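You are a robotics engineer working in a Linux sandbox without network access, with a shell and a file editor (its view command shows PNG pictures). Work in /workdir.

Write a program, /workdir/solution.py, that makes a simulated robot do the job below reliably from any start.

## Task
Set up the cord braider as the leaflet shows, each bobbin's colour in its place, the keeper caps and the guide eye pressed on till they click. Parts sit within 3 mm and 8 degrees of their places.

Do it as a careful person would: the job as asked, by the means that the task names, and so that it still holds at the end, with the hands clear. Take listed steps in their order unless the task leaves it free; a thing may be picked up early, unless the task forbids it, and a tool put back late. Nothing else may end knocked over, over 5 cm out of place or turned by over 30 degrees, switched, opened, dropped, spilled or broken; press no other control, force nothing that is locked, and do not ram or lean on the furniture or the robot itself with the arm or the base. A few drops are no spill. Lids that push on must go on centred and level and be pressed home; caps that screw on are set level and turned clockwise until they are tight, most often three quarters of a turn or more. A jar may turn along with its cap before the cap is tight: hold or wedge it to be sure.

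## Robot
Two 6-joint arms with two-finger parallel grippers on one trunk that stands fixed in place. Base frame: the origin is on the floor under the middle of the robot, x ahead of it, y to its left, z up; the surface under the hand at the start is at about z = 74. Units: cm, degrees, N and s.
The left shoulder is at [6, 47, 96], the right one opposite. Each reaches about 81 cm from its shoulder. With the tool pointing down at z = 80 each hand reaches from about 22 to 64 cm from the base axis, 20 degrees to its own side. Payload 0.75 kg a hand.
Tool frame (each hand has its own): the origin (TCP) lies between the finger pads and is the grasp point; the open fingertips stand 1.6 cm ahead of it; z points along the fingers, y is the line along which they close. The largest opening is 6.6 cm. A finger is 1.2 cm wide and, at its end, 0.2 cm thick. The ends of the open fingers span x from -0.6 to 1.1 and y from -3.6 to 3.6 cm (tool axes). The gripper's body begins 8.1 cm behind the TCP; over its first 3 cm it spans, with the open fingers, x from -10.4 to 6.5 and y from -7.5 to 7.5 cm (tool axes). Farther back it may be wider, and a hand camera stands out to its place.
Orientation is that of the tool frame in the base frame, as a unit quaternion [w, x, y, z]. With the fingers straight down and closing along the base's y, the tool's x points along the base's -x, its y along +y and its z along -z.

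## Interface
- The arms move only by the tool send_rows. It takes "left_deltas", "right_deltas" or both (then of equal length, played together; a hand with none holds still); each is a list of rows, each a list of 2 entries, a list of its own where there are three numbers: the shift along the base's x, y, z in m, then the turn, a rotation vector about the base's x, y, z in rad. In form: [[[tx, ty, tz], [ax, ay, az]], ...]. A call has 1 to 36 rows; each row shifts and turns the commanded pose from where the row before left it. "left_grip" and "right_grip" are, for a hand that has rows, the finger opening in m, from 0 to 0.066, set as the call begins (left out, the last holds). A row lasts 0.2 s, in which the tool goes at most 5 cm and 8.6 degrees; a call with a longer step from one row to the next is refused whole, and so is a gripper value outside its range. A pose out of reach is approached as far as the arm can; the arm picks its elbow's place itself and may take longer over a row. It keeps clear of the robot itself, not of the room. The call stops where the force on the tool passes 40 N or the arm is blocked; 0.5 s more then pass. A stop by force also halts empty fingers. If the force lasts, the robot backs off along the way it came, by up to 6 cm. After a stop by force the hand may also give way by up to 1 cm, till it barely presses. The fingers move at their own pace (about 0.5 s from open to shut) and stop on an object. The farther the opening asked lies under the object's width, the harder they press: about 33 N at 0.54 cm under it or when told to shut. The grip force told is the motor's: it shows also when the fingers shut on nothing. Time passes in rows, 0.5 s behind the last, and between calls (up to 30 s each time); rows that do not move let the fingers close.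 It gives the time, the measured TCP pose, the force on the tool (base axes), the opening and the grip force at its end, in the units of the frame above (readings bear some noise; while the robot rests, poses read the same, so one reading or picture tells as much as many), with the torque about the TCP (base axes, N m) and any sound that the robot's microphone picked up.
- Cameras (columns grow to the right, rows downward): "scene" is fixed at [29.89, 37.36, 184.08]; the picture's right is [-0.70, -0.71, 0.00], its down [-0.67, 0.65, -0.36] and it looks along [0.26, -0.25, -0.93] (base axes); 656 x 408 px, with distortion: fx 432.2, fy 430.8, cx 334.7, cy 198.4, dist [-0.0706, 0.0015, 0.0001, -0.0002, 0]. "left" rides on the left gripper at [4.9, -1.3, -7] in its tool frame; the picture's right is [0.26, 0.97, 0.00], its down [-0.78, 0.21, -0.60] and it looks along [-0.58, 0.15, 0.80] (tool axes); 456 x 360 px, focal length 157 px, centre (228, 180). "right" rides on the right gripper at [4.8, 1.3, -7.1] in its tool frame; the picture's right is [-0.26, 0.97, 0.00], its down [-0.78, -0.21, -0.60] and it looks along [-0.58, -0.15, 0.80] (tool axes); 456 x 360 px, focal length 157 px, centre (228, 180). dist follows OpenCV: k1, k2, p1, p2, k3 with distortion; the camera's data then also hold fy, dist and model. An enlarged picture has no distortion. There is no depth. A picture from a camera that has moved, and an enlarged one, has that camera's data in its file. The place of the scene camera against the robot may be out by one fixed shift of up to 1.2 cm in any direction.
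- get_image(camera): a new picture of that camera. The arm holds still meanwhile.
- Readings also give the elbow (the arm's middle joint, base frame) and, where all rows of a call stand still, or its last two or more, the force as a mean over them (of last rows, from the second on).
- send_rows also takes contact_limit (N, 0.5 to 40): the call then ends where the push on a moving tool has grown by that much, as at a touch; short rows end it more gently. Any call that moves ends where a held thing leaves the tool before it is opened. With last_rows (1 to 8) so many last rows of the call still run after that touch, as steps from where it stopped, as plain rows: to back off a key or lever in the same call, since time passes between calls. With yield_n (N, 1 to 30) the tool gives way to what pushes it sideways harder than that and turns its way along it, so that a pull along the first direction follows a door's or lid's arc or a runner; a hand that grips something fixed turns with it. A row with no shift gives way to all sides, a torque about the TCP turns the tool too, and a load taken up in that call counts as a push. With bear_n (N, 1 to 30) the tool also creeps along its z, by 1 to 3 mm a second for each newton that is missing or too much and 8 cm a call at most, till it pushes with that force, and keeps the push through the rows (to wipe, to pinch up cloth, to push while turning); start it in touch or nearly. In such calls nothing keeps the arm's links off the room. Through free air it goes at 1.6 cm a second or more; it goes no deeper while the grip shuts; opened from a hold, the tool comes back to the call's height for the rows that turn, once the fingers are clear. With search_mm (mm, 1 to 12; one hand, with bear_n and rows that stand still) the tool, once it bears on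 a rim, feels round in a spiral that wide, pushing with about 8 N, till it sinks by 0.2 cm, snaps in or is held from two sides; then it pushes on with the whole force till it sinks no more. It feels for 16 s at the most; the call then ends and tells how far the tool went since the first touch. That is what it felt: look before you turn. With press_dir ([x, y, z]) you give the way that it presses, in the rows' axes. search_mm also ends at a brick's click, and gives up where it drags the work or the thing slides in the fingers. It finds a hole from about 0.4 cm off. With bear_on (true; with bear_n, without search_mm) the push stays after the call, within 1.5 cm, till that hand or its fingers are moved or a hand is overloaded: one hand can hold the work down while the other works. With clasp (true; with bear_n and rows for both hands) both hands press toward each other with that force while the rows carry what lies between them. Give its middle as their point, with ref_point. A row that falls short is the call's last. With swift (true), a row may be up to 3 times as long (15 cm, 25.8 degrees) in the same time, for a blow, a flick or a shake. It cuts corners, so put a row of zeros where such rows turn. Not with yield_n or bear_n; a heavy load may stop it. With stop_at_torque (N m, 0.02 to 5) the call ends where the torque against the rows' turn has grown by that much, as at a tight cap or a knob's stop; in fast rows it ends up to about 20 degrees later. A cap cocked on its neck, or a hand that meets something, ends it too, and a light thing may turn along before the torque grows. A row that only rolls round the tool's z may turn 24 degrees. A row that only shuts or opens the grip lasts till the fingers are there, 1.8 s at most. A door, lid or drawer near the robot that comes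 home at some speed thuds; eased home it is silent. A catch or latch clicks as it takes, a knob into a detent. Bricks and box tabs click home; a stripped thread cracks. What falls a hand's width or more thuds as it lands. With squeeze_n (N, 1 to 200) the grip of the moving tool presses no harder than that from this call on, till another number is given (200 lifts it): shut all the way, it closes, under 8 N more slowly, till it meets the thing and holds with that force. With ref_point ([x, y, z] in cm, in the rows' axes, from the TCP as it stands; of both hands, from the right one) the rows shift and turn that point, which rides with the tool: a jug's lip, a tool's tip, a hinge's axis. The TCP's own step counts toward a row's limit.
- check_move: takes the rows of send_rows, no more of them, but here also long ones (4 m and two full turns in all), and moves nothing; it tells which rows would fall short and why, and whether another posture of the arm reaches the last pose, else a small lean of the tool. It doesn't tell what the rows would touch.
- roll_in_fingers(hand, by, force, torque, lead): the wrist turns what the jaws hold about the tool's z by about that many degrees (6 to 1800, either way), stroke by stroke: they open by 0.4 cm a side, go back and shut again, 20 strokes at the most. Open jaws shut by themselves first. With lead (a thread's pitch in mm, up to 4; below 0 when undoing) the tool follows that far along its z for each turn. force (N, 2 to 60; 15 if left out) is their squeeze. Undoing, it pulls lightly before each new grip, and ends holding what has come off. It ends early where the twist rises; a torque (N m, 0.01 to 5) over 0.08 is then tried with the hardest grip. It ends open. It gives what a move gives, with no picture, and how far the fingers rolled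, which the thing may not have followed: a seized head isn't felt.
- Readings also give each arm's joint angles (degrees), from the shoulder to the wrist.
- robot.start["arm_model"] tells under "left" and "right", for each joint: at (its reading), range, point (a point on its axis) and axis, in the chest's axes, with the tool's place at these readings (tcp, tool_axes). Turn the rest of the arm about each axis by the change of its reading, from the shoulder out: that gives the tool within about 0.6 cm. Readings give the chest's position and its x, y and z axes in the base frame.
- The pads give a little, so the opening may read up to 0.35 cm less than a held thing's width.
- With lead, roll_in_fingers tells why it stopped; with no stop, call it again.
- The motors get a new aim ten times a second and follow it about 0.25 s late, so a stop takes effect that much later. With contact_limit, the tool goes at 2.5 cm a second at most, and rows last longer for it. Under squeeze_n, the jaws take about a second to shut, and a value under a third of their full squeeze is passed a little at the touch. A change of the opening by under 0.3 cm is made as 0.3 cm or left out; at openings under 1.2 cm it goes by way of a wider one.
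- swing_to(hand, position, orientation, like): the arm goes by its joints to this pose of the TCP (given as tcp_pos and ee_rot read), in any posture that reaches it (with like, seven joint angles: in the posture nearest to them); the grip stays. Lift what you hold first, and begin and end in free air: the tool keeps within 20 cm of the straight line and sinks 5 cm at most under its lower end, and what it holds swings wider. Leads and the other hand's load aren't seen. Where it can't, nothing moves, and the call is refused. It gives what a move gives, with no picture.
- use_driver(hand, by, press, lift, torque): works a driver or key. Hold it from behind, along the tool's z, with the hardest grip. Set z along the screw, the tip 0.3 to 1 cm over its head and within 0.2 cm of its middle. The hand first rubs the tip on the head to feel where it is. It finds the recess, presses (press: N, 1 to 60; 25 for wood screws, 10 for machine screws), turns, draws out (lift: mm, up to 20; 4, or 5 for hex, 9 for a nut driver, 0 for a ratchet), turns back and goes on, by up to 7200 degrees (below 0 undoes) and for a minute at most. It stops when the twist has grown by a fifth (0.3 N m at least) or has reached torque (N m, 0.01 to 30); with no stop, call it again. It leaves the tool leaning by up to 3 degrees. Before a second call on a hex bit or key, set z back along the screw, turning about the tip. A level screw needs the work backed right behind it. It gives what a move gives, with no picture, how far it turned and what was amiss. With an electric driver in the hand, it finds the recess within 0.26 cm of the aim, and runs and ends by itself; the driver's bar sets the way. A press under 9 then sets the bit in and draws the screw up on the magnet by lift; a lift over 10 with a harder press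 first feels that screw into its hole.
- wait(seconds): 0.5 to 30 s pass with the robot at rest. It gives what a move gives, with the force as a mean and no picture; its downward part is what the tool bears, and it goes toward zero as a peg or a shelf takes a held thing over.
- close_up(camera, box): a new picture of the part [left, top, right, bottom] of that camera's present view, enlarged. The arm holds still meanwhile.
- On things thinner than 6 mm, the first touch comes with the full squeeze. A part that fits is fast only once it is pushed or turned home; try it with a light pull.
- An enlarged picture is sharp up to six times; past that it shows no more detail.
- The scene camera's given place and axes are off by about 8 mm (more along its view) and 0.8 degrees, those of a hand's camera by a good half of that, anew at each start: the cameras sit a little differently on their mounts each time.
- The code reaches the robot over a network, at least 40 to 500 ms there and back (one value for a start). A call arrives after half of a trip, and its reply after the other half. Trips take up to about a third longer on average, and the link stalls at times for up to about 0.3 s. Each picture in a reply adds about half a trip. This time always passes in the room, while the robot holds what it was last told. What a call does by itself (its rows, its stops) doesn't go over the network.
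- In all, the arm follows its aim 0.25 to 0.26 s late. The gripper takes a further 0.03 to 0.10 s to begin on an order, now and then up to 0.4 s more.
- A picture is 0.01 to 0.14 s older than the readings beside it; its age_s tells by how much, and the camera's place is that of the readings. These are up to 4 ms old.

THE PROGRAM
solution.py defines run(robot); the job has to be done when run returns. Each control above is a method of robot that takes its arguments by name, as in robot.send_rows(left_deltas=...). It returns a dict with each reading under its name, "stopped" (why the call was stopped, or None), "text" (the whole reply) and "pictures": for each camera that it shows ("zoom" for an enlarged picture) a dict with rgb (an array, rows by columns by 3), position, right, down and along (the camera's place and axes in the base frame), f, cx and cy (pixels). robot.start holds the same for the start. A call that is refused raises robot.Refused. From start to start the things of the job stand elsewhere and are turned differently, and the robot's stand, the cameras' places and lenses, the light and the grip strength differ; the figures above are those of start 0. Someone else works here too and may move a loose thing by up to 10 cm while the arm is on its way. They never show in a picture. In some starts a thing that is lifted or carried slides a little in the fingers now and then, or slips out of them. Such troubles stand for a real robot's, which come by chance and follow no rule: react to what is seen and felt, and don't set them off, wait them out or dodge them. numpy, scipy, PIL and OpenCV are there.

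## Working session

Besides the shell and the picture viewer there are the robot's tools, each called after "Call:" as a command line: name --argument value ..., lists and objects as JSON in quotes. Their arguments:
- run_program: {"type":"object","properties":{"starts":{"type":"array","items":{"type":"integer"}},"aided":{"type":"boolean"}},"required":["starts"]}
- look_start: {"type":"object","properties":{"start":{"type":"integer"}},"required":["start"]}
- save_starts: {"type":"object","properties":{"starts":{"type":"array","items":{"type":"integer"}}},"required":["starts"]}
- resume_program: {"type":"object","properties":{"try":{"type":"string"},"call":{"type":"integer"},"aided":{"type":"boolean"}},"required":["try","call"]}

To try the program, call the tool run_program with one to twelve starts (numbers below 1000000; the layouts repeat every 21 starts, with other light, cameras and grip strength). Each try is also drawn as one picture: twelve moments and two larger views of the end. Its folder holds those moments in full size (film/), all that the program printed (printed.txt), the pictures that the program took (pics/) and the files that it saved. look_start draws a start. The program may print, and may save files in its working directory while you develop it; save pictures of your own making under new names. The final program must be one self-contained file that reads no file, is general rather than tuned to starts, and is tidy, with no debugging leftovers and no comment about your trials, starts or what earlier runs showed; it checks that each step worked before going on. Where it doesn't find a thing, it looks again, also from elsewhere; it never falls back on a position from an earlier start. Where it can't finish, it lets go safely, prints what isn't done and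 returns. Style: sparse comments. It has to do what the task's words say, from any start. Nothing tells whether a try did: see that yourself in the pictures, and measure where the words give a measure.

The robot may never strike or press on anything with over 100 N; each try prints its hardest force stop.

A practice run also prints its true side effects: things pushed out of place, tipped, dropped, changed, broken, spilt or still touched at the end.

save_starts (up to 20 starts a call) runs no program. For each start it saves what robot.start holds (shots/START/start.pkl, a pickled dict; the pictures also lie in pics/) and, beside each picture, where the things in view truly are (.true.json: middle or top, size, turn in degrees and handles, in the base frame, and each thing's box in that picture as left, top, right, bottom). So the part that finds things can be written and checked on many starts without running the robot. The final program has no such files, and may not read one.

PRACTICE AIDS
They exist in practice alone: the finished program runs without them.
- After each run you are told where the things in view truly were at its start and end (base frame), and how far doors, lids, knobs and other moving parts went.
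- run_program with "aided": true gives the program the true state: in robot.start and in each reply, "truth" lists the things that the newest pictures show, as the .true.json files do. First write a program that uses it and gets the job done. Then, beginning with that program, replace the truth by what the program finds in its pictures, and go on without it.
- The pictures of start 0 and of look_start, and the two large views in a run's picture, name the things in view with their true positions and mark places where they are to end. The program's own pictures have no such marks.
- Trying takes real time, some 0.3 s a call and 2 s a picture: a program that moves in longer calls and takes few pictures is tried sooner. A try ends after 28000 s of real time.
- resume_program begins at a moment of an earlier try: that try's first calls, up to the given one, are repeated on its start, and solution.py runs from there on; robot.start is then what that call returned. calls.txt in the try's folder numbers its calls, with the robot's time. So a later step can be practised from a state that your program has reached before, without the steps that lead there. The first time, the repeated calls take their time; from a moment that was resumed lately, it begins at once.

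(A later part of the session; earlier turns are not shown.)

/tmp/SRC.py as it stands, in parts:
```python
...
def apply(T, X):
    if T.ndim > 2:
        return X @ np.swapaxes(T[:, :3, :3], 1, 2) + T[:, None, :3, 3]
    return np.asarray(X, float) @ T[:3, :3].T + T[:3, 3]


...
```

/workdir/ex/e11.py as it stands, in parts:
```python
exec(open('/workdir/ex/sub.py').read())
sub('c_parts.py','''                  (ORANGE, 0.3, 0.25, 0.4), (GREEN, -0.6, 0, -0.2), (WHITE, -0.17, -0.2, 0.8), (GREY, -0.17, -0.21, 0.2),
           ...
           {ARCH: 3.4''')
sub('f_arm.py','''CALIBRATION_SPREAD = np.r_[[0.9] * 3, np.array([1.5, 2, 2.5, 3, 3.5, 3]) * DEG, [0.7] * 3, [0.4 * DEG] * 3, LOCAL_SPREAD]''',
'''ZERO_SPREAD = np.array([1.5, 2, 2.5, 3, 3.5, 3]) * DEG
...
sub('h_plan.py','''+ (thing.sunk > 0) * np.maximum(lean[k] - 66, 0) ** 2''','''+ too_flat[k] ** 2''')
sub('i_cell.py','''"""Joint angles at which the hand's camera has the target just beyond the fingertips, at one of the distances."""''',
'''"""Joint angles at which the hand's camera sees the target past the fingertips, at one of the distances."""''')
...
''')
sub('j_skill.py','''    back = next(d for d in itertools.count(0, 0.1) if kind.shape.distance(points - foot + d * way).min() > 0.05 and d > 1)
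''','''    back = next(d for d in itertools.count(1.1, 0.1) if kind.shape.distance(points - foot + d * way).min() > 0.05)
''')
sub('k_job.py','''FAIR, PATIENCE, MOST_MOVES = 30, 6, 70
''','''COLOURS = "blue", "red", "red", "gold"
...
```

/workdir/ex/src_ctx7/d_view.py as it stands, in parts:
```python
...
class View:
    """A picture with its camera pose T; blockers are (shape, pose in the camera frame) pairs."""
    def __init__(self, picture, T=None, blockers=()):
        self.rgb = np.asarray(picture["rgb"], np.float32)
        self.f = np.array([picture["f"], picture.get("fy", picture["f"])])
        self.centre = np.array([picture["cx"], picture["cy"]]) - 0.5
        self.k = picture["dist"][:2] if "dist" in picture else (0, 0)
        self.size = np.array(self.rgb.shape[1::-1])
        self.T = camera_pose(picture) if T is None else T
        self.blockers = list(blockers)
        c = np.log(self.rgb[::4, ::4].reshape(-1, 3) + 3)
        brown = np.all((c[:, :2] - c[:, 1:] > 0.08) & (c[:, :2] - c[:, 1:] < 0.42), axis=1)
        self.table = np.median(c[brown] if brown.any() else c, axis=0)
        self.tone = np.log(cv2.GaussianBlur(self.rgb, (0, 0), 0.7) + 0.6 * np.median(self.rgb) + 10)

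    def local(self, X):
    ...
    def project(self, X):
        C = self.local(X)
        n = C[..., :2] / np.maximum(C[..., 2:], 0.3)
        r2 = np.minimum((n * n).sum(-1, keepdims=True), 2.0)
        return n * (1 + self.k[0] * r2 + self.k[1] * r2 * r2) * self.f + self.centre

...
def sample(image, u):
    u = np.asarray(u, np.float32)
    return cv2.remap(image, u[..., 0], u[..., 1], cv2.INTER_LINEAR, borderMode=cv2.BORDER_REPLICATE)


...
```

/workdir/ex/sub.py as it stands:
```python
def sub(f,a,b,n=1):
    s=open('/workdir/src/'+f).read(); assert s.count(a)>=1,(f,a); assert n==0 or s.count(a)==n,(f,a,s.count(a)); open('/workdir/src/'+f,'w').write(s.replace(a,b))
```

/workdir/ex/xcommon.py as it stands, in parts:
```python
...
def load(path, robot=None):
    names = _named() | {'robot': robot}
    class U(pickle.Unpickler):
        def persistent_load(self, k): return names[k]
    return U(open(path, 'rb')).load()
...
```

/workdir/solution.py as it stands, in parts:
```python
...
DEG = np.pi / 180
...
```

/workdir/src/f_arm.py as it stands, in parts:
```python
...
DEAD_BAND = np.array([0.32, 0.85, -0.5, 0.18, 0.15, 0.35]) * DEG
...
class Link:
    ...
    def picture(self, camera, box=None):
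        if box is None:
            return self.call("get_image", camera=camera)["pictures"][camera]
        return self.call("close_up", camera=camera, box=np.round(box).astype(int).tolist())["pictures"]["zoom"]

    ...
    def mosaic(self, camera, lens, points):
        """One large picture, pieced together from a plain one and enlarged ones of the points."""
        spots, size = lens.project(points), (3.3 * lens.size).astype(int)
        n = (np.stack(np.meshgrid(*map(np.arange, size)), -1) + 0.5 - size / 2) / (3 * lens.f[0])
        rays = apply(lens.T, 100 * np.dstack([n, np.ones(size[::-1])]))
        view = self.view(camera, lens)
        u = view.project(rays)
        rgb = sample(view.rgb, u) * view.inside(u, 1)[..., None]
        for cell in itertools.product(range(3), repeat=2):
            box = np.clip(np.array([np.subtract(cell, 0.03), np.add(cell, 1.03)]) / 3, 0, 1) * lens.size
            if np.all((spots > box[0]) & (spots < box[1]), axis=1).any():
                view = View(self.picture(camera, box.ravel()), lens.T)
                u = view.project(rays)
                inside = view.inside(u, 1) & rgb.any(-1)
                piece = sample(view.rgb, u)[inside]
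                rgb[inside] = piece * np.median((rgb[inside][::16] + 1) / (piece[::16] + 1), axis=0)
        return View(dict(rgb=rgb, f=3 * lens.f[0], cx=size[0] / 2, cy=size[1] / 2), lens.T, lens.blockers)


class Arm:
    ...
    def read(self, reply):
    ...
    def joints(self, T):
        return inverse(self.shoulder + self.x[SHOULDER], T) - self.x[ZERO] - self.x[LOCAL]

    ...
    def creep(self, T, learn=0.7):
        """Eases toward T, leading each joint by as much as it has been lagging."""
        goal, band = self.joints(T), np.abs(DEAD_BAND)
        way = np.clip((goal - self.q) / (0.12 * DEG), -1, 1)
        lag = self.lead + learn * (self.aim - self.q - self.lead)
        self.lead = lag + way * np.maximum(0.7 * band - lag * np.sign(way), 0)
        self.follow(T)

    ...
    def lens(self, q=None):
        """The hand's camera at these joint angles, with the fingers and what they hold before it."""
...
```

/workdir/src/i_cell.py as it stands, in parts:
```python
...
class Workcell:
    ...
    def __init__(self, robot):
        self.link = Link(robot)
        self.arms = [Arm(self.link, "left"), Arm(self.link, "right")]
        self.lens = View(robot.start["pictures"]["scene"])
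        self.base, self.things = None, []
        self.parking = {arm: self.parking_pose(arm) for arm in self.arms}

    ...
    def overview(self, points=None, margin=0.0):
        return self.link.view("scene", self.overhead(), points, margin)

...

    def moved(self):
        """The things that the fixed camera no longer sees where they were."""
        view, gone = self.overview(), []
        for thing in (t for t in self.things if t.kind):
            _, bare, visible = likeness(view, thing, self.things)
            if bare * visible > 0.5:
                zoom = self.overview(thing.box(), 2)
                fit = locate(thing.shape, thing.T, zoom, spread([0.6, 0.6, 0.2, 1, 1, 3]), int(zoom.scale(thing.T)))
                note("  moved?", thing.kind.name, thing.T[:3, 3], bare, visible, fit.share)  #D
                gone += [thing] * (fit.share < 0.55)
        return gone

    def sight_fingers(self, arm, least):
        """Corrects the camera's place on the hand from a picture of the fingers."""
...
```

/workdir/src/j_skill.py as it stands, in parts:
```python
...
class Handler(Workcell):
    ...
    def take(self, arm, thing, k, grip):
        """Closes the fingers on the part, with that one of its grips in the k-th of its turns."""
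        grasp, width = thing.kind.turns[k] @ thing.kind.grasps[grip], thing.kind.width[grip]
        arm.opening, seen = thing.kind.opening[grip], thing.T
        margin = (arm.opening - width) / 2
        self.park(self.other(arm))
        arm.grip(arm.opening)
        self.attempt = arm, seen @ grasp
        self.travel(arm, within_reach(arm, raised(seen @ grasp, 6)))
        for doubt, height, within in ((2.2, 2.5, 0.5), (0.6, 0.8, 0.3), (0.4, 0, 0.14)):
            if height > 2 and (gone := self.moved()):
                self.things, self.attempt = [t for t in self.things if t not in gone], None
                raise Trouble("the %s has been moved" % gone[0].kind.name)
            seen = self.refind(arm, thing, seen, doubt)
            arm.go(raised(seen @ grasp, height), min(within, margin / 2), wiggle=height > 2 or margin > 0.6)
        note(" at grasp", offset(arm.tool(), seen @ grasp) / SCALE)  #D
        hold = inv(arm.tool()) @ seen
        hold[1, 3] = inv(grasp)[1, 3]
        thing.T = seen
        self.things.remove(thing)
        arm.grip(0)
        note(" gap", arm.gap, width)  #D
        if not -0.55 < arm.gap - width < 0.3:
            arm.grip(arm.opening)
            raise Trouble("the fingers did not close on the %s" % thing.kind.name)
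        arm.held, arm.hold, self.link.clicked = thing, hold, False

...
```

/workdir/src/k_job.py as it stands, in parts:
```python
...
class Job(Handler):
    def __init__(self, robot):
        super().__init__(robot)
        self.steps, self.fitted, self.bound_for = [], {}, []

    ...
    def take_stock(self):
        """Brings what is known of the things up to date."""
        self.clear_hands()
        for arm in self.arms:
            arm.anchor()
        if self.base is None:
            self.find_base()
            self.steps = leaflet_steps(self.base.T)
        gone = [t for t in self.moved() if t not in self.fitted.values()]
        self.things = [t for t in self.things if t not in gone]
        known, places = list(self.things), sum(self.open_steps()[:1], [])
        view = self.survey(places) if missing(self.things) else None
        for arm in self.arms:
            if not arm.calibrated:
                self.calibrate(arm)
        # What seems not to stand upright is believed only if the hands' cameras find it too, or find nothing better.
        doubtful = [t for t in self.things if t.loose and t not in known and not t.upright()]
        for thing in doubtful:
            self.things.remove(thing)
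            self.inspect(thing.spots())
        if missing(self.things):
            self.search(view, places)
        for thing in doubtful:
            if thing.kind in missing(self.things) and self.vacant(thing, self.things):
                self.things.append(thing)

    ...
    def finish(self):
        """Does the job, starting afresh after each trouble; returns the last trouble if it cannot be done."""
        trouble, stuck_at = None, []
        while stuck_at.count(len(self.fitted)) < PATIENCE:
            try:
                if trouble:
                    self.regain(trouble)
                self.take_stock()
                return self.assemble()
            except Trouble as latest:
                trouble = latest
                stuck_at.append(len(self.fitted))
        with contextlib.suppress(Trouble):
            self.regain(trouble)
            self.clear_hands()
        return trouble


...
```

Call:
run_program --starts '[168,171,173,174,175,176,178,179,180,181,184,185]'

```text
start 168: the program ran to its end; ended at 1986 s after 880 calls; force stops 0; side effects: none; picture: runs/028_start168/film.png
truly, at the start (base frame, cm): bobbin carrier middle [35.1, 13.9, 78.7], turned -79.0 degrees; red cord bobbin middle [49.1, -26.9, 76.6], turned 27.0 degrees; bobbin carrier middle [36.2, 28.6, 75.2], turned 150.0 degrees; gold cord bobbin middle [53.5, -36.1, 76.6], turned 138.0 degrees; bobbin carrier middle [63.7, 27.2, 78.7], turned 129.0 degrees; red cord bobbin middle [35.4, -31.9, 76.6], turned 72.0 degrees; bobbin carrier middle [56.3, 30.8, 78.7], turned -125.0 degrees; blue cord bobbin middle [54.9, -8.4, 76.6], turned -37.0 degrees; guide arch middle [65.6, 48.3, 81.4], turned -105.0 degrees; hand crank middle [65.7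, -17.1, 78.5], turned -92.0 degrees; keeper cap middle [38.9, -17.5, 74.7], turned -159.0 degrees; keeper cap middle [59.0, -26.9, 74.7], turned 148.0 degrees; keeper cap middle [45.0, -16.9, 74.7], turned -137.0 degrees; keeper cap middle [34.6, -15.3, 74.7], turned -28.0 degrees; ceramic guide eye middle [52.4, -17.6, 74.9], turned 32.0 degrees; carrier holder middle [38.6, 42.1, 75.1], turned -78.0 degrees
truly, at the end (base frame, cm): bobbin carrier middle [49.5, 21.4, 81.8], turned -40.0 degrees; red cord bobbin middle [58.3, 12.6, 82.8], turned 46.0 degrees; bobbin carrier middle [58.3, 12.6, 81.8], turned -102.0 degrees; gold cord bobbin middle [49.5, 12.6, 82.8], turned -43.0 degrees; bobbin carrier middle [58.3, 21.4, 81.8], turned 59.0 degrees; red cord bobbin middle [49.5, 21.4, 82.8], turned 164.0 degrees; bobbin carrier middle [49.5, 12.6, 81.8], turned -79.0 degrees; blue cord bobbin middle [58.3, 21.4, 82.8], turned 43.0 degrees; guide arch middle [53.9, 17.0, 85.5], turned 90.0 degrees; hand crank middle [51.5, 0.6, 80.4], turned -180.0 degrees; keeper cap middle [58.3, 12.6, 86.2], turned -80.0 degrees; keeper cap middle [49.5, 12.6, 86.2], turned -126.0 degrees; keeper cap middle [49.5, 21.4, 86.2], turned -77.0 degrees; keeper cap middle [58.3, 21.4, 86.2], turned 1.0 degrees; ceramic guide eye middle [53.9, 17.0, 92.4], turned 98.0 degrees; carrier holder middle [38.6, 42.1, 75.1], turned -78.0 degrees
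The braider is set up.

start 171: the program did not end by itself; ended at 14 s after 10 calls; force stops 0; side effects: none; picture: runs/028_start171/film.png
truly, at the start (base frame, cm): bobbin carrier middle [64.2, 16.6, 78.7], turned -153.0 degrees; red cord bobbin middle [22.1, -24.9, 76.6], turned 52.0 degrees; bobbin carrier middle [29.1, 40.8, 78.7], turned 100.0 degrees; gold cord bobbin middle [67.9, -38.5, 76.6], turned -144.0 degrees; bobbin carrier middle [68.5, 25.4, 78.7], turned -52.0 degrees; red cord bobbin middle [39.7, -46.5, 76.6], turned -3.0 degrees; bobbin carrier middle [46.2, 18.3, 78.7], turned -89.0 degrees; blue cord bobbin middle [27.4, -14.3, 76.6], turned 130.0 degrees; guide arch middle [58.5, 31.8, 81.4], turned -92.0 degrees; hand crank middle [55.2, -35.2, 78.5], turned -97.0 degrees; keeper cap middle [61.6, 2.1, 74.7], turned 94.0 degrees; keeper cap middle [45.6, -20.3, 74.7], turned 22.0 degrees; keeper cap middle [44.1, -25.4, 74.7], turned -4.0 degrees; keeper cap middle [65.0, -10.9, 74.7], turned 46.0 degrees; ceramic guide eye middle [32.2, -1.9, 74.9], turned -27.0 degrees; carrier holder middle [45.2, 29.0, 75.1], turned -90.0 degrees
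truly, at the end (base frame, cm): bobbin carrier middle [64.2, 16.6, 78.7], turned -153.0 degrees; red cord bobbin middle [22.1, -24.9, 76.6], turned 52.0 degrees; bobbin carrier middle [29.1, 40.8, 78.7], turned 100.0 degrees; gold cord bobbin middle [67.9, -38.5, 76.6], turned -144.0 degrees; bobbin carrier middle [68.5, 25.4, 78.7], turned -52.0 degrees; red cord bobbin middle [39.7, -46.5, 76.6], turned -3.0 degrees; bobbin carrier middle [46.2, 18.3, 78.7], turned -89.0 degrees; blue cord bobbin middle [27.4, -14.3, 76.6], turned 130.0 degrees; guide arch middle [58.5, 31.8, 81.4], turned -92.0 degrees; hand crank middle [55.2, -35.2, 78.5], turned -97.0 degrees; keeper cap middle [61.6, 2.1, 74.7], turned 94.0 degrees; keeper cap middle [45.6, -20.3, 74.7], turned 22.0 degrees; keeper cap middle [44.1, -25.4, 74.7], turned -4.0 degrees; keeper cap middle [65.0, -10.9, 74.7], turned 46.0 degrees; ceramic guide eye middle [32.2, -1.9, 74.9], turned -27.0 degrees

start 173: the program ran to its end; ended at 1566 s after 729 calls; force stops 0; side effects: none; picture: runs/028_start173/film.png
truly, at the start (base frame, cm): bobbin carrier middle [35.7, 11.7, 78.7], turned -39.0 degrees; red cord bobbin middle [39.1, -17.0, 76.6], turned 92.0 degrees; bobbin carrier middle [62.2, 17.9, 78.7], turned 103.0 degrees; gold cord bobbin middle [44.3, -23.9, 76.6], turned -87.0 degrees; bobbin carrier middle [30.8, 26.3, 78.7], turned 167.0 degrees; red cord bobbin middle [31.2, -8.1, 76.6], turned -151.0 degrees; bobbin carrier middle [27.7, 38.2, 78.7], turned -111.0 degrees; blue cord bobbin middle [64.3, 5.4, 76.6], turned -118.0 degrees; guide arch middle [62.1, 37.1, 81.4], turned -93.0 degrees; hand crank middle [63.4, -8.6, 78.5], turned -99.0 degrees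; keeper cap middle [28.8, 0.3, 74.7], turned -166.0 degrees; keeper cap middle [38.4, -25.9, 74.7], turned 15.0 degrees; keeper cap middle [47.7, -40.0, 74.7], turned -73.0 degrees; keeper cap middle [56.9, -20.4, 74.7], turned 2.0 degrees; ceramic guide eye middle [62.7, -22.2, 74.9], turned -20.0 degrees; carrier holder middle [45.2, 39.0, 75.1], turned -90.0 degrees
truly, at the end (base frame, cm): bobbin carrier middle [53.3, 16.4, 81.8], turned -98.0 degrees; red cord bobbin middle [44.4, 16.4, 82.8], turned 24.0 degrees; bobbin carrier middle [53.3, 7.6, 81.8], turned 90.0 degrees; gold cord bobbin middle [44.5, 7.6, 82.8], turned -116.0 degrees; bobbin carrier middle [44.5, 7.6, 81.8], turned 137.0 degrees; red cord bobbin middle [53.3, 7.5, 82.8], turned -99.0 degrees; bobbin carrier middle [44.5, 16.4, 81.8], turned -140.0 degrees; blue cord bobbin middle [53.3, 16.4, 82.8], turned -156.0 degrees; guide arch middle [48.9, 12.0, 85.5], turned -90.0 degrees; hand crank middle [46.5, -4.4, 80.4], turned -180.0 degrees; keeper cap middle [53.3, 16.4, 86.2], turned -62.0 degrees; keeper cap middle [53.3, 7.6, 86.2], turned 78.0 degrees; keeper cap middle [44.5, 16.4, 86.2], turned 24.0 degrees; keeper cap middle [44.5, 7.6, 86.2], turned 2.0 degrees; ceramic guide eye middle [48.9, 12.0, 92.4], turned -78.0 degrees; carrier holder middle [45.2, 39.0, 75.1], turned -90.0 degrees
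The braider is set up.

start 174: the program ran to its end; ended at 1379 s after 624 calls; force stops 0; side effects: none; picture: runs/028_start174/film.png
truly, at the start (base frame, cm): bobbin carrier middle [34.1, 26.8, 78.7], turned -5.0 degrees; red cord bobbin middle [33.7, -14.4, 76.6], turned -76.0 degrees; bobbin carrier middle [37.0, 8.2, 78.7], turned -141.0 degrees; gold cord bobbin middle [50.4, -21.1, 76.6], turned 65.0 degrees; bobbin carrier middle [30.8, 13.6, 78.7], turned 7.0 degrees; red cord bobbin middle [41.3, -14.6, 76.6], turned 171.0 degrees; bobbin carrier middle [45.0, 50.3, 78.7], turned 128.0 degrees; blue cord bobbin middle [63.6, -13.1, 76.6], turned -141.0 degrees; guide arch middle [62.2, 38.0, 81.4], turned -67.0 degrees; hand crank middle [62.8, -29.5, 78.5], turned -105.0 degrees; keeper cap middle [34.7, -6.7, 74.7], turned 106.0 degrees; keeper cap middle [24.8, -22.4, 74.7], turned -1.0 degrees; keeper cap middle [49.4, -28.2, 74.7], turned -10.0 degrees; keeper cap middle [51.5, -44.6, 74.7], turned 137.0 degrees; ceramic guide eye middle [59.1, -4.2, 74.9], turned 43.0 degrees; carrier holder middle [45.2, 34.0, 75.1], turned -90.0 degrees
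truly, at the end (base frame, cm): bobbin carrier middle [44.5, 2.6, 81.8], turned -43.0 degrees; red cord bobbin middle [44.5, 11.3, 82.8], turned -36.0 degrees; bobbin carrier middle [53.3, 2.6, 81.8], turned 173.0 degrees; gold cord bobbin middle [44.4, 2.6, 82.8], turned 55.0 degrees; bobbin carrier middle [53.3, 11.4, 81.8], turned 60.0 degrees; red cord bobbin middle [53.4, 2.6, 82.8], turned 111.0 degrees; bobbin carrier middle [44.5, 11.4, 81.8], turned -161.0 degrees; blue cord bobbin middle [53.2, 11.4, 82.8], turned -55.0 degrees; guide arch middle [48.9, 7.0, 85.5], turned -90.0 degrees; hand crank middle [46.5, -9.4, 80.4], turned 180.0 degrees; keeper cap middle [53.3, 11.4, 86.2], turned 119.0 degrees; keeper cap middle [44.5, 11.4, 86.2], turned 56.0 degrees; keeper cap middle [53.3, 2.6, 86.2], turned -40.0 degrees; keeper cap middle [44.5, 2.6, 86.2], turned 160.0 degrees; ceramic guide eye middle [48.9, 7.0, 92.4], turned 172.0 degrees
The braider is set up.

start 175: the program ran to its end; ended at 1860 s after 702 calls; force stops 0; side effects: none; picture: runs/028_start175/film.png
truly, at the start (base frame, cm): bobbin carrier middle [29.5, 21.5, 78.7], turned 146.0 degrees; red cord bobbin middle [65.7, 2.7, 76.6], turned 10.0 degrees; bobbin carrier middle [33.1, 38.4, 78.7], turned 170.0 degrees; gold cord bobbin middle [32.3, 5.4, 76.6], turned 80.0 degrees; bobbin carrier middle [50.2, 27.0, 78.7], turned 151.0 degrees; red cord bobbin middle [65.9, -31.4, 76.6], turned 126.0 degrees; bobbin carrier middle [63.2, 23.8, 78.7], turned -141.0 degrees; blue cord bobbin middle [48.4, -35.2, 76.6], turned 7.0 degrees; guide arch middle [58.1, 41.8, 81.4], turned -91.0 degrees; hand crank middle [54.8, -22.4, 78.5], turned -87.0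 degrees; keeper cap middle [61.5, -9.2, 74.7], turned 106.0 degrees; keeper cap middle [45.8, -22.5, 74.7], turned 1.0 degrees; keeper cap middle [36.7, -20.1, 74.7], turned 71.0 degrees; keeper cap middle [32.9, -5.0, 74.7], turned 17.0 degrees; ceramic guide eye middle [62.1, 8.8, 74.9], turned -9.0 degrees; crank holder middle [54.7, -21.4, 75.8], turned -87.0 degrees
truly, at the end (base frame, cm): bobbin carrier middle [53.3, 16.4, 81.8], turned 165.0 degrees; red cord bobbin middle [44.6, 16.4, 82.8], turned 3.0 degrees; bobbin carrier middle [44.5, 16.4, 81.8], turned 142.0 degrees; gold cord bobbin middle [44.5, 7.5, 82.8], turned 110.0 degrees; bobbin carrier middle [44.5, 7.6, 81.8], turned -130.0 degrees; red cord bobbin middle [53.3, 7.6, 82.8], turned 115.0 degrees; bobbin carrier middle [53.3, 7.7, 81.8], turned 179.0 degrees; blue cord bobbin middle [53.3, 16.4, 82.8], turned -36.0 degrees; guide arch middle [48.9, 12.0, 85.5], turned -90.0 degrees; hand crank middle [46.5, -4.4, 80.4], turned -180.0 degrees; keeper cap middle [44.5, 7.6, 86.2], turned 106.0 degrees; keeper cap middle [44.5, 16.4, 86.2], turned 91.0 degrees; keeper cap middle [53.3, 7.7, 86.2], turned 170.0 degrees; keeper cap middle [53.3, 16.4, 86.2], turned 127.0 degrees; ceramic guide eye middle [48.9, 12.0, 92.4], turned -30.0 degrees; carrier holder middle [45.2, 39.0, 75.1], turned -90.0 degrees
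The braider is set up.

start 176: the program ran to its end; ended at 1328 s after 536 calls; force stops 0; side effects: none; picture: runs/028_start176/film.png
truly, at the start (base frame, cm): bobbin carrier middle [53.0, 43.6, 78.7], turned 91.0 degrees; red cord bobbin middle [70.5, -31.3, 76.6], turned 120.0 degrees; bobbin carrier middle [27.6, 10.1, 78.7], turned -152.0 degrees; gold cord bobbin middle [31.2, -14.6, 76.6], turned -51.0 degrees; bobbin carrier middle [35.0, 7.4, 78.7], turned -66.0 degrees; red cord bobbin middle [42.4, -23.4, 76.6], turned -86.0 degrees; bobbin carrier middle [47.3, 15.8, 78.7], turned -112.0 degrees; blue cord bobbin middle [28.2, -7.6, 76.6], turned -157.0 degrees; guide arch middle [60.2, 27.4, 81.4], turned -112.0 degrees; hand crank middle [54.3, -31.9, 78.5], turned -106.0 degrees; keeper cap middle [67.4, -37.6, 74.7], turned -157.0 degrees; keeper cap middle [67.0, -22.8, 74.7], turned -8.0 degrees; keeper cap middle [66.4, -12.6, 74.7], turned -127.0 degrees; keeper cap middle [34.1, -22.2, 74.7], turned -172.0 degrees; ceramic guide eye middle [36.0, -25.8, 74.9], turned 157.0 degrees; carrier holder middle [45.2, 29.0, 75.1], turned -90.0 degrees
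truly, at the end (base frame, cm): bobbin carrier middle [44.5, 6.4, 81.8], turned -20.0 degrees; red cord bobbin middle [44.5, 6.4, 82.8], turned -178.0 degrees; bobbin carrier middle [44.5, -2.4, 81.8], turned 170.0 degrees; gold cord bobbin middle [44.4, -2.5, 82.8], turned -80.0 degrees; bobbin carrier middle [53.3, -2.4, 81.8], turned -120.0 degrees; red cord bobbin middle [53.2, -2.5, 82.8], turned -35.0 degrees; bobbin carrier middle [53.3, 6.4, 81.8], turned -93.0 degrees; blue cord bobbin middle [53.2, 6.4, 82.8], turned -108.0 degrees; guide arch middle [48.9, 2.0, 85.5], turned 90.0 degrees; hand crank middle [46.5, -14.4, 80.4], turned 180.0 degrees; keeper cap middle [53.3, -2.4, 86.2], turned -98.0 degrees; keeper cap middle [44.5, 6.4, 86.2], turned 40.0 degrees; keeper cap middle [53.3, 6.4, 86.2], turned -88.0 degrees; keeper cap middle [44.5, -2.4, 86.2], turned -141.0 degrees; ceramic guide eye middle [48.9, 2.0, 92.4], turned 88.0 degrees
The braider is set up.

start 178: the program ran to its end; ended at 1388 s after 523 calls; force stops 0; side effects: none; picture: runs/028_start178/film.png
truly, at the start (base frame, cm): bobbin carrier middle [34.8, 28.1, 75.2], turned 4.0 degrees; red cord bobbin middle [36.4, -37.2, 76.6], turned -102.0 degrees; bobbin carrier middle [62.3, 30.9, 78.7], turned 90.0 degrees; gold cord bobbin middle [64.1, -20.9, 76.6], turned -133.0 degrees; bobbin carrier middle [29.5, -4.5, 78.7], turned 156.0 degrees; red cord bobbin middle [32.7, -23.9, 76.6], turned 149.0 degrees; bobbin carrier middle [47.3, 8.3, 78.7], turned 131.0 degrees; blue cord bobbin middle [62.9, -55.2, 76.6], turned 57.0 degrees; guide arch middle [60.4, 13.0, 81.4], turned -75.0 degrees; hand crank middle [63.5, -42.0, 78.5], turned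 -71.0 degrees; keeper cap middle [36.8, -49.5, 74.7], turned -65.0 degrees; keeper cap middle [32.0, -49.9, 74.7], turned 146.0 degrees; keeper cap middle [48.6, -39.4, 74.7], turned 58.0 degrees; keeper cap middle [50.7, -34.6, 74.7], turned -82.0 degrees; ceramic guide eye middle [48.3, -29.8, 75.2], turned 178.0 degrees; carrier holder middle [35.9, 15.4, 75.1], turned -89.0 degrees
truly, at the end (base frame, cm): bobbin carrier middle [44.5, -12.4, 81.8], turned -124.0 degrees; red cord bobbin middle [44.5, -3.6, 82.8], turned -153.0 degrees; gold cord bobbin middle [44.5, -12.3, 82.8], turned -124.0 degrees; bobbin carrier middle [53.3, -12.4, 81.8], turned 170.0 degrees; red cord bobbin middle [53.2, -12.5, 82.8], turned 178.0 degrees; bobbin carrier middle [44.5, -3.6, 81.8], turned 132.0 degrees; blue cord bobbin middle [53.3, -3.6, 82.8], turned 86.0 degrees; guide arch middle [48.9, -8.0, 85.5], turned -90.0 degrees; hand crank middle [46.5, -24.4, 80.4], turned -180.0 degrees; keeper cap middle [44.5, -3.6, 86.2], turned -74.0 degrees; keeper cap middle [44.5, -12.4, 86.2], turned -125.0 degrees; keeper cap middle [53.3, -12.4, 86.2], turned 19.0 degrees; keeper cap middle [53.3, -3.6, 86.2], turned -102.0 degrees; ceramic guide eye middle [48.9, -8.0, 92.4], turned 43.0 degrees
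Setback: the carrier is not where it was.
The braider is set up.

start 179: the program ran to its end; ended at 1250 s after 573 calls; force stops 0; side effects: none; picture: runs/028_start179/film.png
truly, at the start (base frame, cm): bobbin carrier middle [29.4, 11.5, 78.7], turned -66.0 degrees; red cord bobbin middle [23.9, -34.2, 76.6], turned -72.0 degrees; bobbin carrier middle [60.5, 5.5, 78.7], turned -121.0 degrees; gold cord bobbin middle [64.4, -11.2, 76.6], turned 154.0 degrees; bobbin carrier middle [61.4, 11.5, 78.7], turned -96.0 degrees; red cord bobbin middle [33.7, -37.4, 76.6], turned 92.0 degrees; bobbin carrier middle [61.0, 17.2, 78.7], turned -15.0 degrees; blue cord bobbin middle [44.0, -48.4, 76.6], turned -141.0 degrees; guide arch middle [60.9, 33.1, 81.4], turned -97.0 degrees; hand crank middle [54.9, -28.5, 78.5], turned -91.0 degrees; keeper cap middle [67.0, -25.4, 74.7], turned 161.0 degrees; keeper cap middle [35.1, -31.1, 74.7], turned -58.0 degrees; keeper cap middle [55.5, -38.8, 74.7], turned 157.0 degrees; keeper cap middle [27.0, -12.3, 74.7], turned -115.0 degrees; ceramic guide eye middle [36.7, -23.0, 74.9], turned -162.0 degrees; crank holder middle [54.9, -27.5, 75.8], turned -91.0 degrees
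truly, at the end (base frame, cm): bobbin carrier middle [53.3, 6.4, 81.8], turned -80.0 degrees; red cord bobbin middle [53.3, -2.4, 82.8], turned 148.0 degrees; bobbin carrier middle [53.3, -2.4, 81.8], turned 179.0 degrees; gold cord bobbin middle [44.6, -2.4, 82.8], turned -166.0 degrees; bobbin carrier middle [44.5, -2.4, 81.8], turned -118.0 degrees; red cord bobbin middle [44.6, 6.5, 82.8], turned -158.0 degrees; bobbin carrier middle [44.5, 6.4, 81.8], turned -135.0 degrees; blue cord bobbin middle [53.3, 6.5, 82.8], turned -20.0 degrees; guide arch middle [48.9, 2.0, 85.5], turned -90.0 degrees; hand crank middle [46.5, -14.4, 80.4], turned -180.0 degrees; keeper cap middle [44.5, 6.4, 86.2], turned -139.0 degrees; keeper cap middle [44.5, -2.4, 86.2], turned 3.0 degrees; keeper cap middle [53.3, -2.4, 86.2], turned 155.0 degrees; keeper cap middle [53.3, 6.4, 86.2], turned -73.0 degrees; ceramic guide eye middle [48.9, 2.0, 92.4], turned -1.0 degrees
The braider is set up.

start 180: the program ran to its end; ended at 1300 s after 570 calls; force stops 0; side effects: none; picture: runs/028_start180/film.png
truly, at the start (base frame, cm): bobbin carrier middle [30.5, 26.3, 78.7], turned -84.0 degrees; red cord bobbin middle [38.9, -3.4, 76.6], turned 21.0 degrees; bobbin carrier middle [47.7, 34.6, 78.7], turned 104.0 degrees; gold cord bobbin middle [60.4, 14.8, 76.6], turned -62.0 degrees; bobbin carrier middle [55.7, 53.5, 77.4], turned 161.0 degrees; red cord bobbin middle [34.1, 3.6, 76.6], turned 124.0 degrees; bobbin carrier middle [33.6, 37.0, 78.7], turned -52.0 degrees; blue cord bobbin middle [62.2, 5.1, 76.6], turned 177.0 degrees; guide arch middle [62.0, 44.2, 81.4], turned -76.0 degrees; hand crank middle [58.1, -12.3, 78.5], turned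 -105.0 degrees; keeper cap middle [53.2, -26.1, 74.7], turned -48.0 degrees; keeper cap middle [49.0, -2.4, 74.7], turned -62.0 degrees; keeper cap middle [41.9, -17.6, 74.7], turned -44.0 degrees; keeper cap middle [22.6, -6.0, 74.7], turned 7.0 degrees; ceramic guide eye middle [44.7, -16.8, 74.9], turned -127.0 degrees; crank holder middle [58.3, -11.3, 75.8], turned -105.0 degrees
truly, at the end (base frame, cm): red cord bobbin middle [44.6, 26.4, 82.8], turned 41.0 degrees; gold cord bobbin middle [44.5, 17.5, 82.8], turned -112.0 degrees; bobbin carrier middle [44.5, 17.6, 81.8], turned -160.0 degrees; red cord bobbin middle [53.3, 17.6, 82.8], turned 164.0 degrees; bobbin carrier middle [44.5, 26.4, 81.8], turned 40.0 degrees; blue cord bobbin middle [53.3, 26.3, 82.8], turned 137.0 degrees; guide arch middle [48.9, 22.0, 85.5], turned -90.0 degrees; hand crank middle [46.5, 5.6, 80.4], turned -180.0 degrees; keeper cap middle [44.5, 17.6, 86.2], turned 82.0 degrees; keeper cap middle [53.3, 17.6, 86.2], turned -67.0 degrees; keeper cap middle [44.5, 26.4, 86.2], turned 47.0 degrees; keeper cap middle [53.3, 26.4, 86.2], turned -162.0 degrees; ceramic guide eye middle [48.9, 22.0, 92.4], turned 171.0 degrees; carrier holder middle [45.6, 51.4, 75.1], turned -87.0 degrees
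The braider is set up.

start 181: the program did not end by itself; ended at 16 s after 12 calls; force stops 0; side effects: none; picture: runs/028_start181/film.png
truly, at the start (base frame, cm): bobbin carrier middle [29.3, 6.3, 78.7], turned 4.0 degrees; red cord bobbin middle [66.3, -36.1, 76.6], turned 178.0 degrees; bobbin carrier middle [65.6, 12.4, 78.7], turned -119.0 degrees; gold cord bobbin middle [50.5, -29.6, 76.6], turned -66.0 degrees; bobbin carrier middle [27.6, 17.6, 78.7], turned 95.0 degrees; red cord bobbin middle [30.1, -38.3, 76.6], turned 148.0 degrees; bobbin carrier middle [55.2, 38.3, 78.7], turned -18.0 degrees; blue cord bobbin middle [48.8, -44.4, 76.6], turned 113.0 degrees; guide arch middle [63.6, 32.9, 81.4], turned -78.0 degrees; hand crank middle [57.7, -31.3, 78.5], turned -90.0 degrees; keeper cap middle [31.1, -13.2, 74.7], turned -101.0 degrees; keeper cap middle [33.8, -22.5, 74.7], turned -57.0 degrees; keeper cap middle [29.9, -26.9, 74.7], turned 83.0 degrees; keeper cap middle [29.2, -31.3, 74.7], turned 12.0 degrees; ceramic guide eye middle [34.9, -29.5, 74.9], turned -31.0 degrees; carrier holder middle [45.2, 29.0, 75.1], turned -90.0 degrees
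truly, at the end (base frame, cm): bobbin carrier middle [29.3, 6.3, 78.7], turned 4.0 degrees; red cord bobbin middle [66.3, -36.1, 76.6], turned 178.0 degrees; bobbin carrier middle [65.6, 12.4, 78.7], turned -119.0 degrees; gold cord bobbin middle [50.5, -29.6, 76.6], turned -66.0 degrees; bobbin carrier middle [27.6, 17.6, 78.7], turned 95.0 degrees; red cord bobbin middle [30.1, -38.3, 76.6], turned 148.0 degrees; bobbin carrier middle [55.2, 38.3, 78.7], turned -18.0 degrees; blue cord bobbin middle [48.8, -44.4, 76.6], turned 113.0 degrees; guide arch middle [63.6, 32.9, 81.4], turned -78.0 degrees; hand crank middle [57.7, -31.3, 78.5], turned -90.0 degrees; keeper cap middle [31.1, -13.2, 74.7], turned -101.0 degrees; keeper cap middle [33.8, -22.5, 74.7], turned -57.0 degrees; keeper cap middle [29.9, -26.9, 74.7], turned 83.0 degrees; keeper cap middle [29.2, -31.3, 74.7], turned 12.0 degrees; ceramic guide eye middle [34.9, -29.5, 74.9], turned -31.0 degrees

start 184: the program ran to its end; ended at 1605 s after 591 calls; force stops 0; side effects: none; picture: runs/028_start184/film.png
truly, at the start (base frame, cm): bobbin carrier middle [34.9, 30.3, 78.7], turned -66.0 degrees; red cord bobbin middle [37.7, -20.6, 76.6], turned 129.0 degrees; bobbin carrier middle [39.1, 19.4, 78.7], turned 172.0 degrees; gold cord bobbin middle [33.1, -5.1, 76.6], turned -79.0 degrees; bobbin carrier middle [57.2, 14.4, 78.7], turned -1.0 degrees; red cord bobbin middle [63.3, -8.7, 76.6], turned -72.0 degrees; bobbin carrier middle [58.5, 4.0, 78.7], turned 48.0 degrees; blue cord bobbin middle [34.6, -27.2, 76.6], turned -102.0 degrees; guide arch middle [60.6, 30.2, 81.4], turned -97.0 degrees; hand crank middle [59.1, -35.8, 78.5], turned -77.0 degrees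; keeper cap middle [46.5, -36.7, 74.7], turned 110.0 degrees; keeper cap middle [63.6, -17.2, 74.7], turned -140.0 degrees; keeper cap middle [40.5, -36.0, 74.7], turned -53.0 degrees; keeper cap middle [58.8, -23.3, 74.7], turned 179.0 degrees; ceramic guide eye middle [32.7, -12.1, 74.9], turned 86.0 degrees; carrier holder middle [45.2, 29.0, 75.1], turned -90.0 degrees
truly, at the end (base frame, cm): bobbin carrier middle [44.5, 6.4, 81.8], turned -4.0 degrees; red cord bobbin middle [53.3, -2.3, 82.8], turned 89.0 degrees; bobbin carrier middle [53.3, 6.4, 81.8], turned -166.0 degrees; gold cord bobbin middle [44.4, -2.4, 82.8], turned -129.0 degrees; bobbin carrier middle [44.5, -2.4, 81.8], turned -69.0 degrees; red cord bobbin middle [44.5, 6.4, 82.8], turned -42.0 degrees; bobbin carrier middle [53.3, -2.3, 81.8], turned -23.0 degrees; blue cord bobbin middle [53.4, 6.5, 82.8], turned -151.0 degrees; guide arch middle [48.9, 2.0, 85.5], turned -90.0 degrees; hand crank middle [46.5, -14.4, 80.4], turned -180.0 degrees; keeper cap middle [44.5, 6.4, 86.2], turned 101.0 degrees; keeper cap middle [53.3, 6.5, 86.2], turned -66.0 degrees; keeper cap middle [44.5, -2.4, 86.2], turned -53.0 degrees; keeper cap middle [53.3, -2.3, 86.2], turned 169.0 degrees; ceramic guide eye middle [48.9, 2.0, 92.4], turned 105.0 degrees
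The braider is set up.

start 185: the program ran to its end; ended at 1552 s after 657 calls; force stops 0; side effects: none; picture: runs/028_start185/film.png
truly, at the start (base frame, cm): bobbin carrier middle [48.5, 19.8, 78.7], turned 139.0 degrees; red cord bobbin middle [36.8, -36.4, 76.6], turned 59.0 degrees; bobbin carrier middle [34.3, 23.6, 78.7], turned 77.0 degrees; gold cord bobbin middle [59.6, -37.1, 76.6], turned 156.0 degrees; bobbin carrier middle [54.2, 23.2, 78.7], turned -91.0 degrees; red cord bobbin middle [70.4, -23.9, 76.6], turned -22.0 degrees; bobbin carrier middle [69.8, 35.3, 78.7], turned -42.0 degrees; blue cord bobbin middle [51.8, -50.0, 76.6], turned 121.0 degrees; guide arch middle [61.5, 34.4, 81.4], turned -89.0 degrees; hand crank middle [62.7, -26.3, 78.5], turned -90.0 degrees; keeper cap middle [52.7, -29.7, 74.7], turned 152.0 degrees; keeper cap middle [34.2, -8.7, 74.7], turned 130.0 degrees; keeper cap middle [52.1, -16.5, 74.7], turned 39.0 degrees; keeper cap middle [56.5, -18.5, 74.7], turned 40.0 degrees; ceramic guide eye middle [54.2, -34.3, 74.9], turned -85.0 degrees; crank holder middle [62.7, -25.3, 75.8], turned -90.0 degrees
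truly, at the end (base frame, cm): bobbin carrier middle [49.5, 2.6, 81.8], turned -171.0 degrees; red cord bobbin middle [49.4, 11.5, 82.8], turned 79.0 degrees; bobbin carrier middle [49.5, 11.4, 81.8], turned -173.0 degrees; gold cord bobbin middle [49.5, 2.6, 82.8], turned 166.0 degrees; bobbin carrier middle [58.3, 2.6, 81.8], turned -90.0 degrees; red cord bobbin middle [58.4, 2.6, 82.8], turned -41.0 degrees; bobbin carrier middle [58.3, 11.4, 81.8], turned -42.0 degrees; blue cord bobbin middle [58.3, 11.3, 82.8], turned -58.0 degrees; guide arch middle [53.9, 7.0, 85.5], turned -90.0 degrees; hand crank middle [51.5, -9.4, 80.4], turned -180.0 degrees; keeper cap middle [49.5, 11.4, 86.2], turned -168.0 degrees; keeper cap middle [58.3, 11.4, 86.2], turned 162.0 degrees; keeper cap middle [58.3, 2.6, 86.2], turned -40.0 degrees; keeper cap middle [49.5, 2.6, 86.2], turned 30.0 degrees; ceramic guide eye middle [53.9, 7.0, 92.4], turned -3.0 degrees
Setback: the blue bobbin is not where it was.
The braider is set up.
```

```bash
cd /workdir; for s in 171 181; do echo == $s; ls -la --time-style=full-iso runs/028_start$s runs/028_start$s/pics | cut -c24-120; cat runs/028_start$s/printed.txt runs/028_start$s/notes.txt; cut -c1-150 runs/028_start$s/calls.txt; done; free -m; nproc; df -h /workdir /tmp | tail -2; cat /sys/fs/cgroup/memory.max /sys/fs/cgroup/memory.events /sys/fs/cgroup/memory.peak 2>/dev/null
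```

```text
== 171


nt   4096 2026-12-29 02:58:29.252944866 +0000 .
nt   4096 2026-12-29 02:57:49.724946641 +0000 ..
nt    185 1970-01-01 00:00:00.000000000 +0000 calls.txt
nt   4096 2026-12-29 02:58:29.100944872 +0000 film
nt 922456 1970-01-01 00:00:00.000000000 +0000 film.png
nt   4096 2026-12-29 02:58:08.097871836 +0000 pics
nt      0 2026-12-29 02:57:48.482697698 +0000 printed.txt
nt  99997 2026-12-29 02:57:47.871320602 +0000 solution.py



t   4096 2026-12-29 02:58:08.097871836 +0000 .
t   4096 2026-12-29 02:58:29.252944866 +0000 ..
t    194 1970-01-01 00:00:00.000000000 +0000 000_left.json
t 202212 1970-01-01 00:00:00.000000000 +0000 000_left.png
t    197 1970-01-01 00:00:00.000000000 +0000 000_right.json
t 223137 1970-01-01 00:00:00.000000000 +0000 000_right.png
t    273 1970-01-01 00:00:00.000000000 +0000 000_scene.json
t 409467 1970-01-01 00:00:00.000000000 +0000 000_scene.png
t    274 1970-01-01 00:00:00.000000000 +0000 006_scene.json
t 406828 1970-01-01 00:00:00.000000000 +0000 006_scene.png
t    196 1970-01-01 00:00:00.000000000 +0000 007_zoom.json
t 410940 1970-01-01 00:00:00.000000000 +0000 007_zoom.png
t    274 1970-01-01 00:00:00.000000000 +0000 008_scene.json
t 406694 1970-01-01 00:00:00.000000000 +0000 008_scene.png
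t    274 1970-01-01 00:00:00.000000000 +0000 009_scene.json
t 406828 1970-01-01 00:00:00.000000000 +0000 009_scene.png
t    196 1970-01-01 00:00:00.000000000 +0000 010_zoom.json
t 386055 1970-01-01 00:00:00.000000000 +0000 010_zoom.png
t    197 1970-01-01 00:00:00.000000000 +0000 011_zoom.json
t 384295 1970-01-01 00:00:00.000000000 +0000 011_zoom.png
1 4.5 s send_rows
2 10.5 s send_rows
3 11.3 s swing_to
4 12.1 s swing_to
5 12.1 s get_image
6 12.3 s close_up
7 12.5 s get_image
8 12.8 s get_image
9 13.4 s close_up
10 14.1 s close_up
== 181


nt   4096 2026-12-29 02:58:25.848945018 +0000 .
nt   4096 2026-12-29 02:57:49.724946641 +0000 ..
nt    221 1970-01-01 00:00:00.000000000 +0000 calls.txt
nt   4096 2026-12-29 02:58:25.656945027 +0000 film
nt 921503 1970-01-01 00:00:00.000000000 +0000 film.png
nt   4096 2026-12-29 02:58:07.051836382 +0000 pics
nt      0 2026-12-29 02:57:37.248947201 +0000 printed.txt
nt  99997 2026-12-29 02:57:36.778270070 +0000 solution.py



t   4096 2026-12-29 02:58:07.051836382 +0000 .
t   4096 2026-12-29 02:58:25.848945018 +0000 ..
t    194 1970-01-01 00:00:00.000000000 +0000 000_left.json
t 228789 1970-01-01 00:00:00.000000000 +0000 000_left.png
t    198 1970-01-01 00:00:00.000000000 +0000 000_right.json
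t 217685 1970-01-01 00:00:00.000000000 +0000 000_right.png
t    275 1970-01-01 00:00:00.000000000 +0000 000_scene.json
t 418516 1970-01-01 00:00:00.000000000 +0000 000_scene.png
t    275 1970-01-01 00:00:00.000000000 +0000 006_scene.json
t 414539 1970-01-01 00:00:00.000000000 +0000 006_scene.png
t    197 1970-01-01 00:00:00.000000000 +0000 007_zoom.json
t 409484 1970-01-01 00:00:00.000000000 +0000 007_zoom.png
t    275 1970-01-01 00:00:00.000000000 +0000 008_scene.json
t 414927 1970-01-01 00:00:00.000000000 +0000 008_scene.png
t    275 1970-01-01 00:00:00.000000000 +0000 009_scene.json
t 414885 1970-01-01 00:00:00.000000000 +0000 009_scene.png
t    197 1970-01-01 00:00:00.000000000 +0000 010_zoom.json
t 374974 1970-01-01 00:00:00.000000000 +0000 010_zoom.png
t    197 1970-01-01 00:00:00.000000000 +0000 011_zoom.json
t 379082 1970-01-01 00:00:00.000000000 +0000 011_zoom.png
t    198 1970-01-01 00:00:00.000000000 +0000 012_zoom.json
t 364342 1970-01-01 00:00:00.000000000 +0000 012_zoom.png
t    197 1970-01-01 00:00:00.000000000 +0000 013_zoom.json
t 482946 1970-01-01 00:00:00.000000000 +0000 013_zoom.png
1 4.7 s send_rows
2 8.3 s send_rows
3 9.3 s swing_to
4 10.3 s swing_to
5 10.6 s get_image
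6 11.1 s close_up
7 11.7 s get_image
8 12.5 s get_image
9 13.4 s close_up
10 14.4 s close_up
11 15.2 s close_up
12 16.2 s close_up
               total        used        free      shared  buff/cache   available
Mem:            3984         361        3141          13         715        3623
Swap:              0           0           0
2
/dev/vda        252G  4.9G   77G   6% /
/dev/vda        252G  4.9G   77G   6% /cat: runs/028_start171/notes.txt: No such file or directory
cat: runs/028_start181/notes.txt: No such file or directory
```

```bash
cd /workdir && python - <<'E'
exec(open('/workdir/ex/sub.py').read())
s=open('src/f_arm.py').read()
a=s.index('        spots, size = lens.project(points), (3.3'); b=s.index('        return View(dict(rgb=rgb, f=3')
sub('f_arm.py',s[a:b],'''        spots, size = lens.project(points), 4 * (0.825 * lens.size).astype(int)
        n = (np.stack(np.meshgrid(*(np.arange(2, s, 4) for s in size)), -1) - size / 2) / (3 * lens.f[0])
        rays = apply(lens.T, 100 * np.dstack([n, np.ones(n.shape[:2])]))

        def warped(box=None):
            view = View(self.picture(camera, box), lens.T)
            u = cv2.resize(view.project(rays).astype(np.float32), None, fx=4, fy=4)
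            inside = view.inside(u, 1)
            return inside, sample(view.rgb, u)[inside]

        rgb = np.zeros((*size[::-1], 3), np.float32)
        inside, piece = warped()
        rgb[inside] = piece
        for cell in itertools.product(range(3), repeat=2):
            box = np.clip(np.array([np.subtract(cell, 0.03), np.add(cell, 1.03)]) / 3, 0, 1) * lens.size
            if np.all((spots > box[0]) & (spots < box[1]), axis=1).any():
                inside, piece = warped(box.ravel())
                plain = rgb[inside]
                gain = np.median((plain[::16] + 1) / (piece[::16] + 1), axis=0)
                rgb[inside] = gain * piece * plain.any(1, keepdims=True)
''')
sub('d_view.py','''        self.tone = np.log(cv2.GaussianBlur(self.rgb, (0, 0), 0.7) + 0.6 * np.median(self.rgb) + 10)
''','''        self.tone = cv2.GaussianBlur(self.rgb, (0, 0), 0.7)
        self.tone += 0.6 * np.median(self.rgb[::2, ::2]) + 10
        np.log(self.tone, out=self.tone)
''')
E
python ex/t30.py new | head -5; python -c "
import numpy as np
a,b=np.load('/tmp/mosaic_old.npy'),np.load('/tmp/mosaic_new.npy'); print(a.shape,b.shape,a.dtype,b.dtype)
a=a[1:-1]; d=np.abs(a-b); print(d.mean(),np.percentile(d,[99,99.9]),(a.any(-1)!=b.any(-1)).sum())"
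```

```text
import 98.578125
ck 98.99609375
mosaic traced peak 182 MB, maxrss 263, cpu 2.5
find traced peak 145 MB, maxrss 269, cpu 19.4
20 []
(1346, 2164, 3) (1344, 2164, 3) float32 float32
0.11273875 [0.33694458 0.37005615] 2
```

```bash
cd /workdir && cat > ex/e12.py <<'E'
exec(open('/workdir/ex/sub.py').read())
sub('i_cell.py','self.base, self.things = None, []','self.base, self.things, self.fitted = None, [], {}')
sub('k_job.py','self.steps, self.fitted, self.bound_for = [], {}, []','self.steps, self.bound_for = [], []')
sub('i_cell.py','''    def moved(self):
        """The things that the fixed camera no longer sees where they were."""
        view, gone = self.overview(), []
        for thing in (t for t in self.things if t.kind):
''','''    def forget_moved(self):
        """Forgets and returns the unfitted things that the fixed camera no longer sees where they were."""
        view, gone = self.overview(), []
        for thing in (t for t in self.things if t.kind and t not in self.fitted.values()):
''')
sub('i_cell.py','''                gone += [thing] * (fit.share < 0.55)
        return gone
''','''                gone += [thing] * (fit.share < 0.55)
        self.things = [t for t in self.things if t not in gone]
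        return gone
''')
sub('j_skill.py','''(gone := self.moved()):
                self.things, self.attempt = [t for t in self.things if t not in gone], None
''','''(gone := self.forget_moved()):
                self.attempt = None
''')
sub('k_job.py','''        gone = [t for t in self.moved() if t not in self.fitted.values()]
        self.things = [t for t in self.things if t not in gone]
''','''        self.forget_moved()
''')
sub('f_arm.py','''        goal, band = self.joints(T), np.abs(DEAD_BAND)
        way = np.clip((goal - self.q) / (0.12 * DEG), -1, 1)
''','''        miss, band = np.nan_to_num(self.joints(T) - self.q), np.abs(DEAD_BAND)
        way = np.clip(miss / (0.12 * DEG), -1, 1)
''')
sub('k_job.py','except Trouble as latest:','except (Trouble, np.linalg.LinAlgError) as latest:')
E
python ex/e12.py; grep -n "moved()" src/*.py | cut -c1-100; ./build.sh final; python ex/undef.py; awk 'length>120' solution.py | wc -l; ls ex/resume.txt 2>/dev/null; cp solution.py ex/final_029.py
```

```text
src/j_skill.py:68:            if height > 2 and (gone := self.forget_moved()):
src/k_job.py:207:        self.forget_moved()
undefined {}
unused ['run']
long []
0
```

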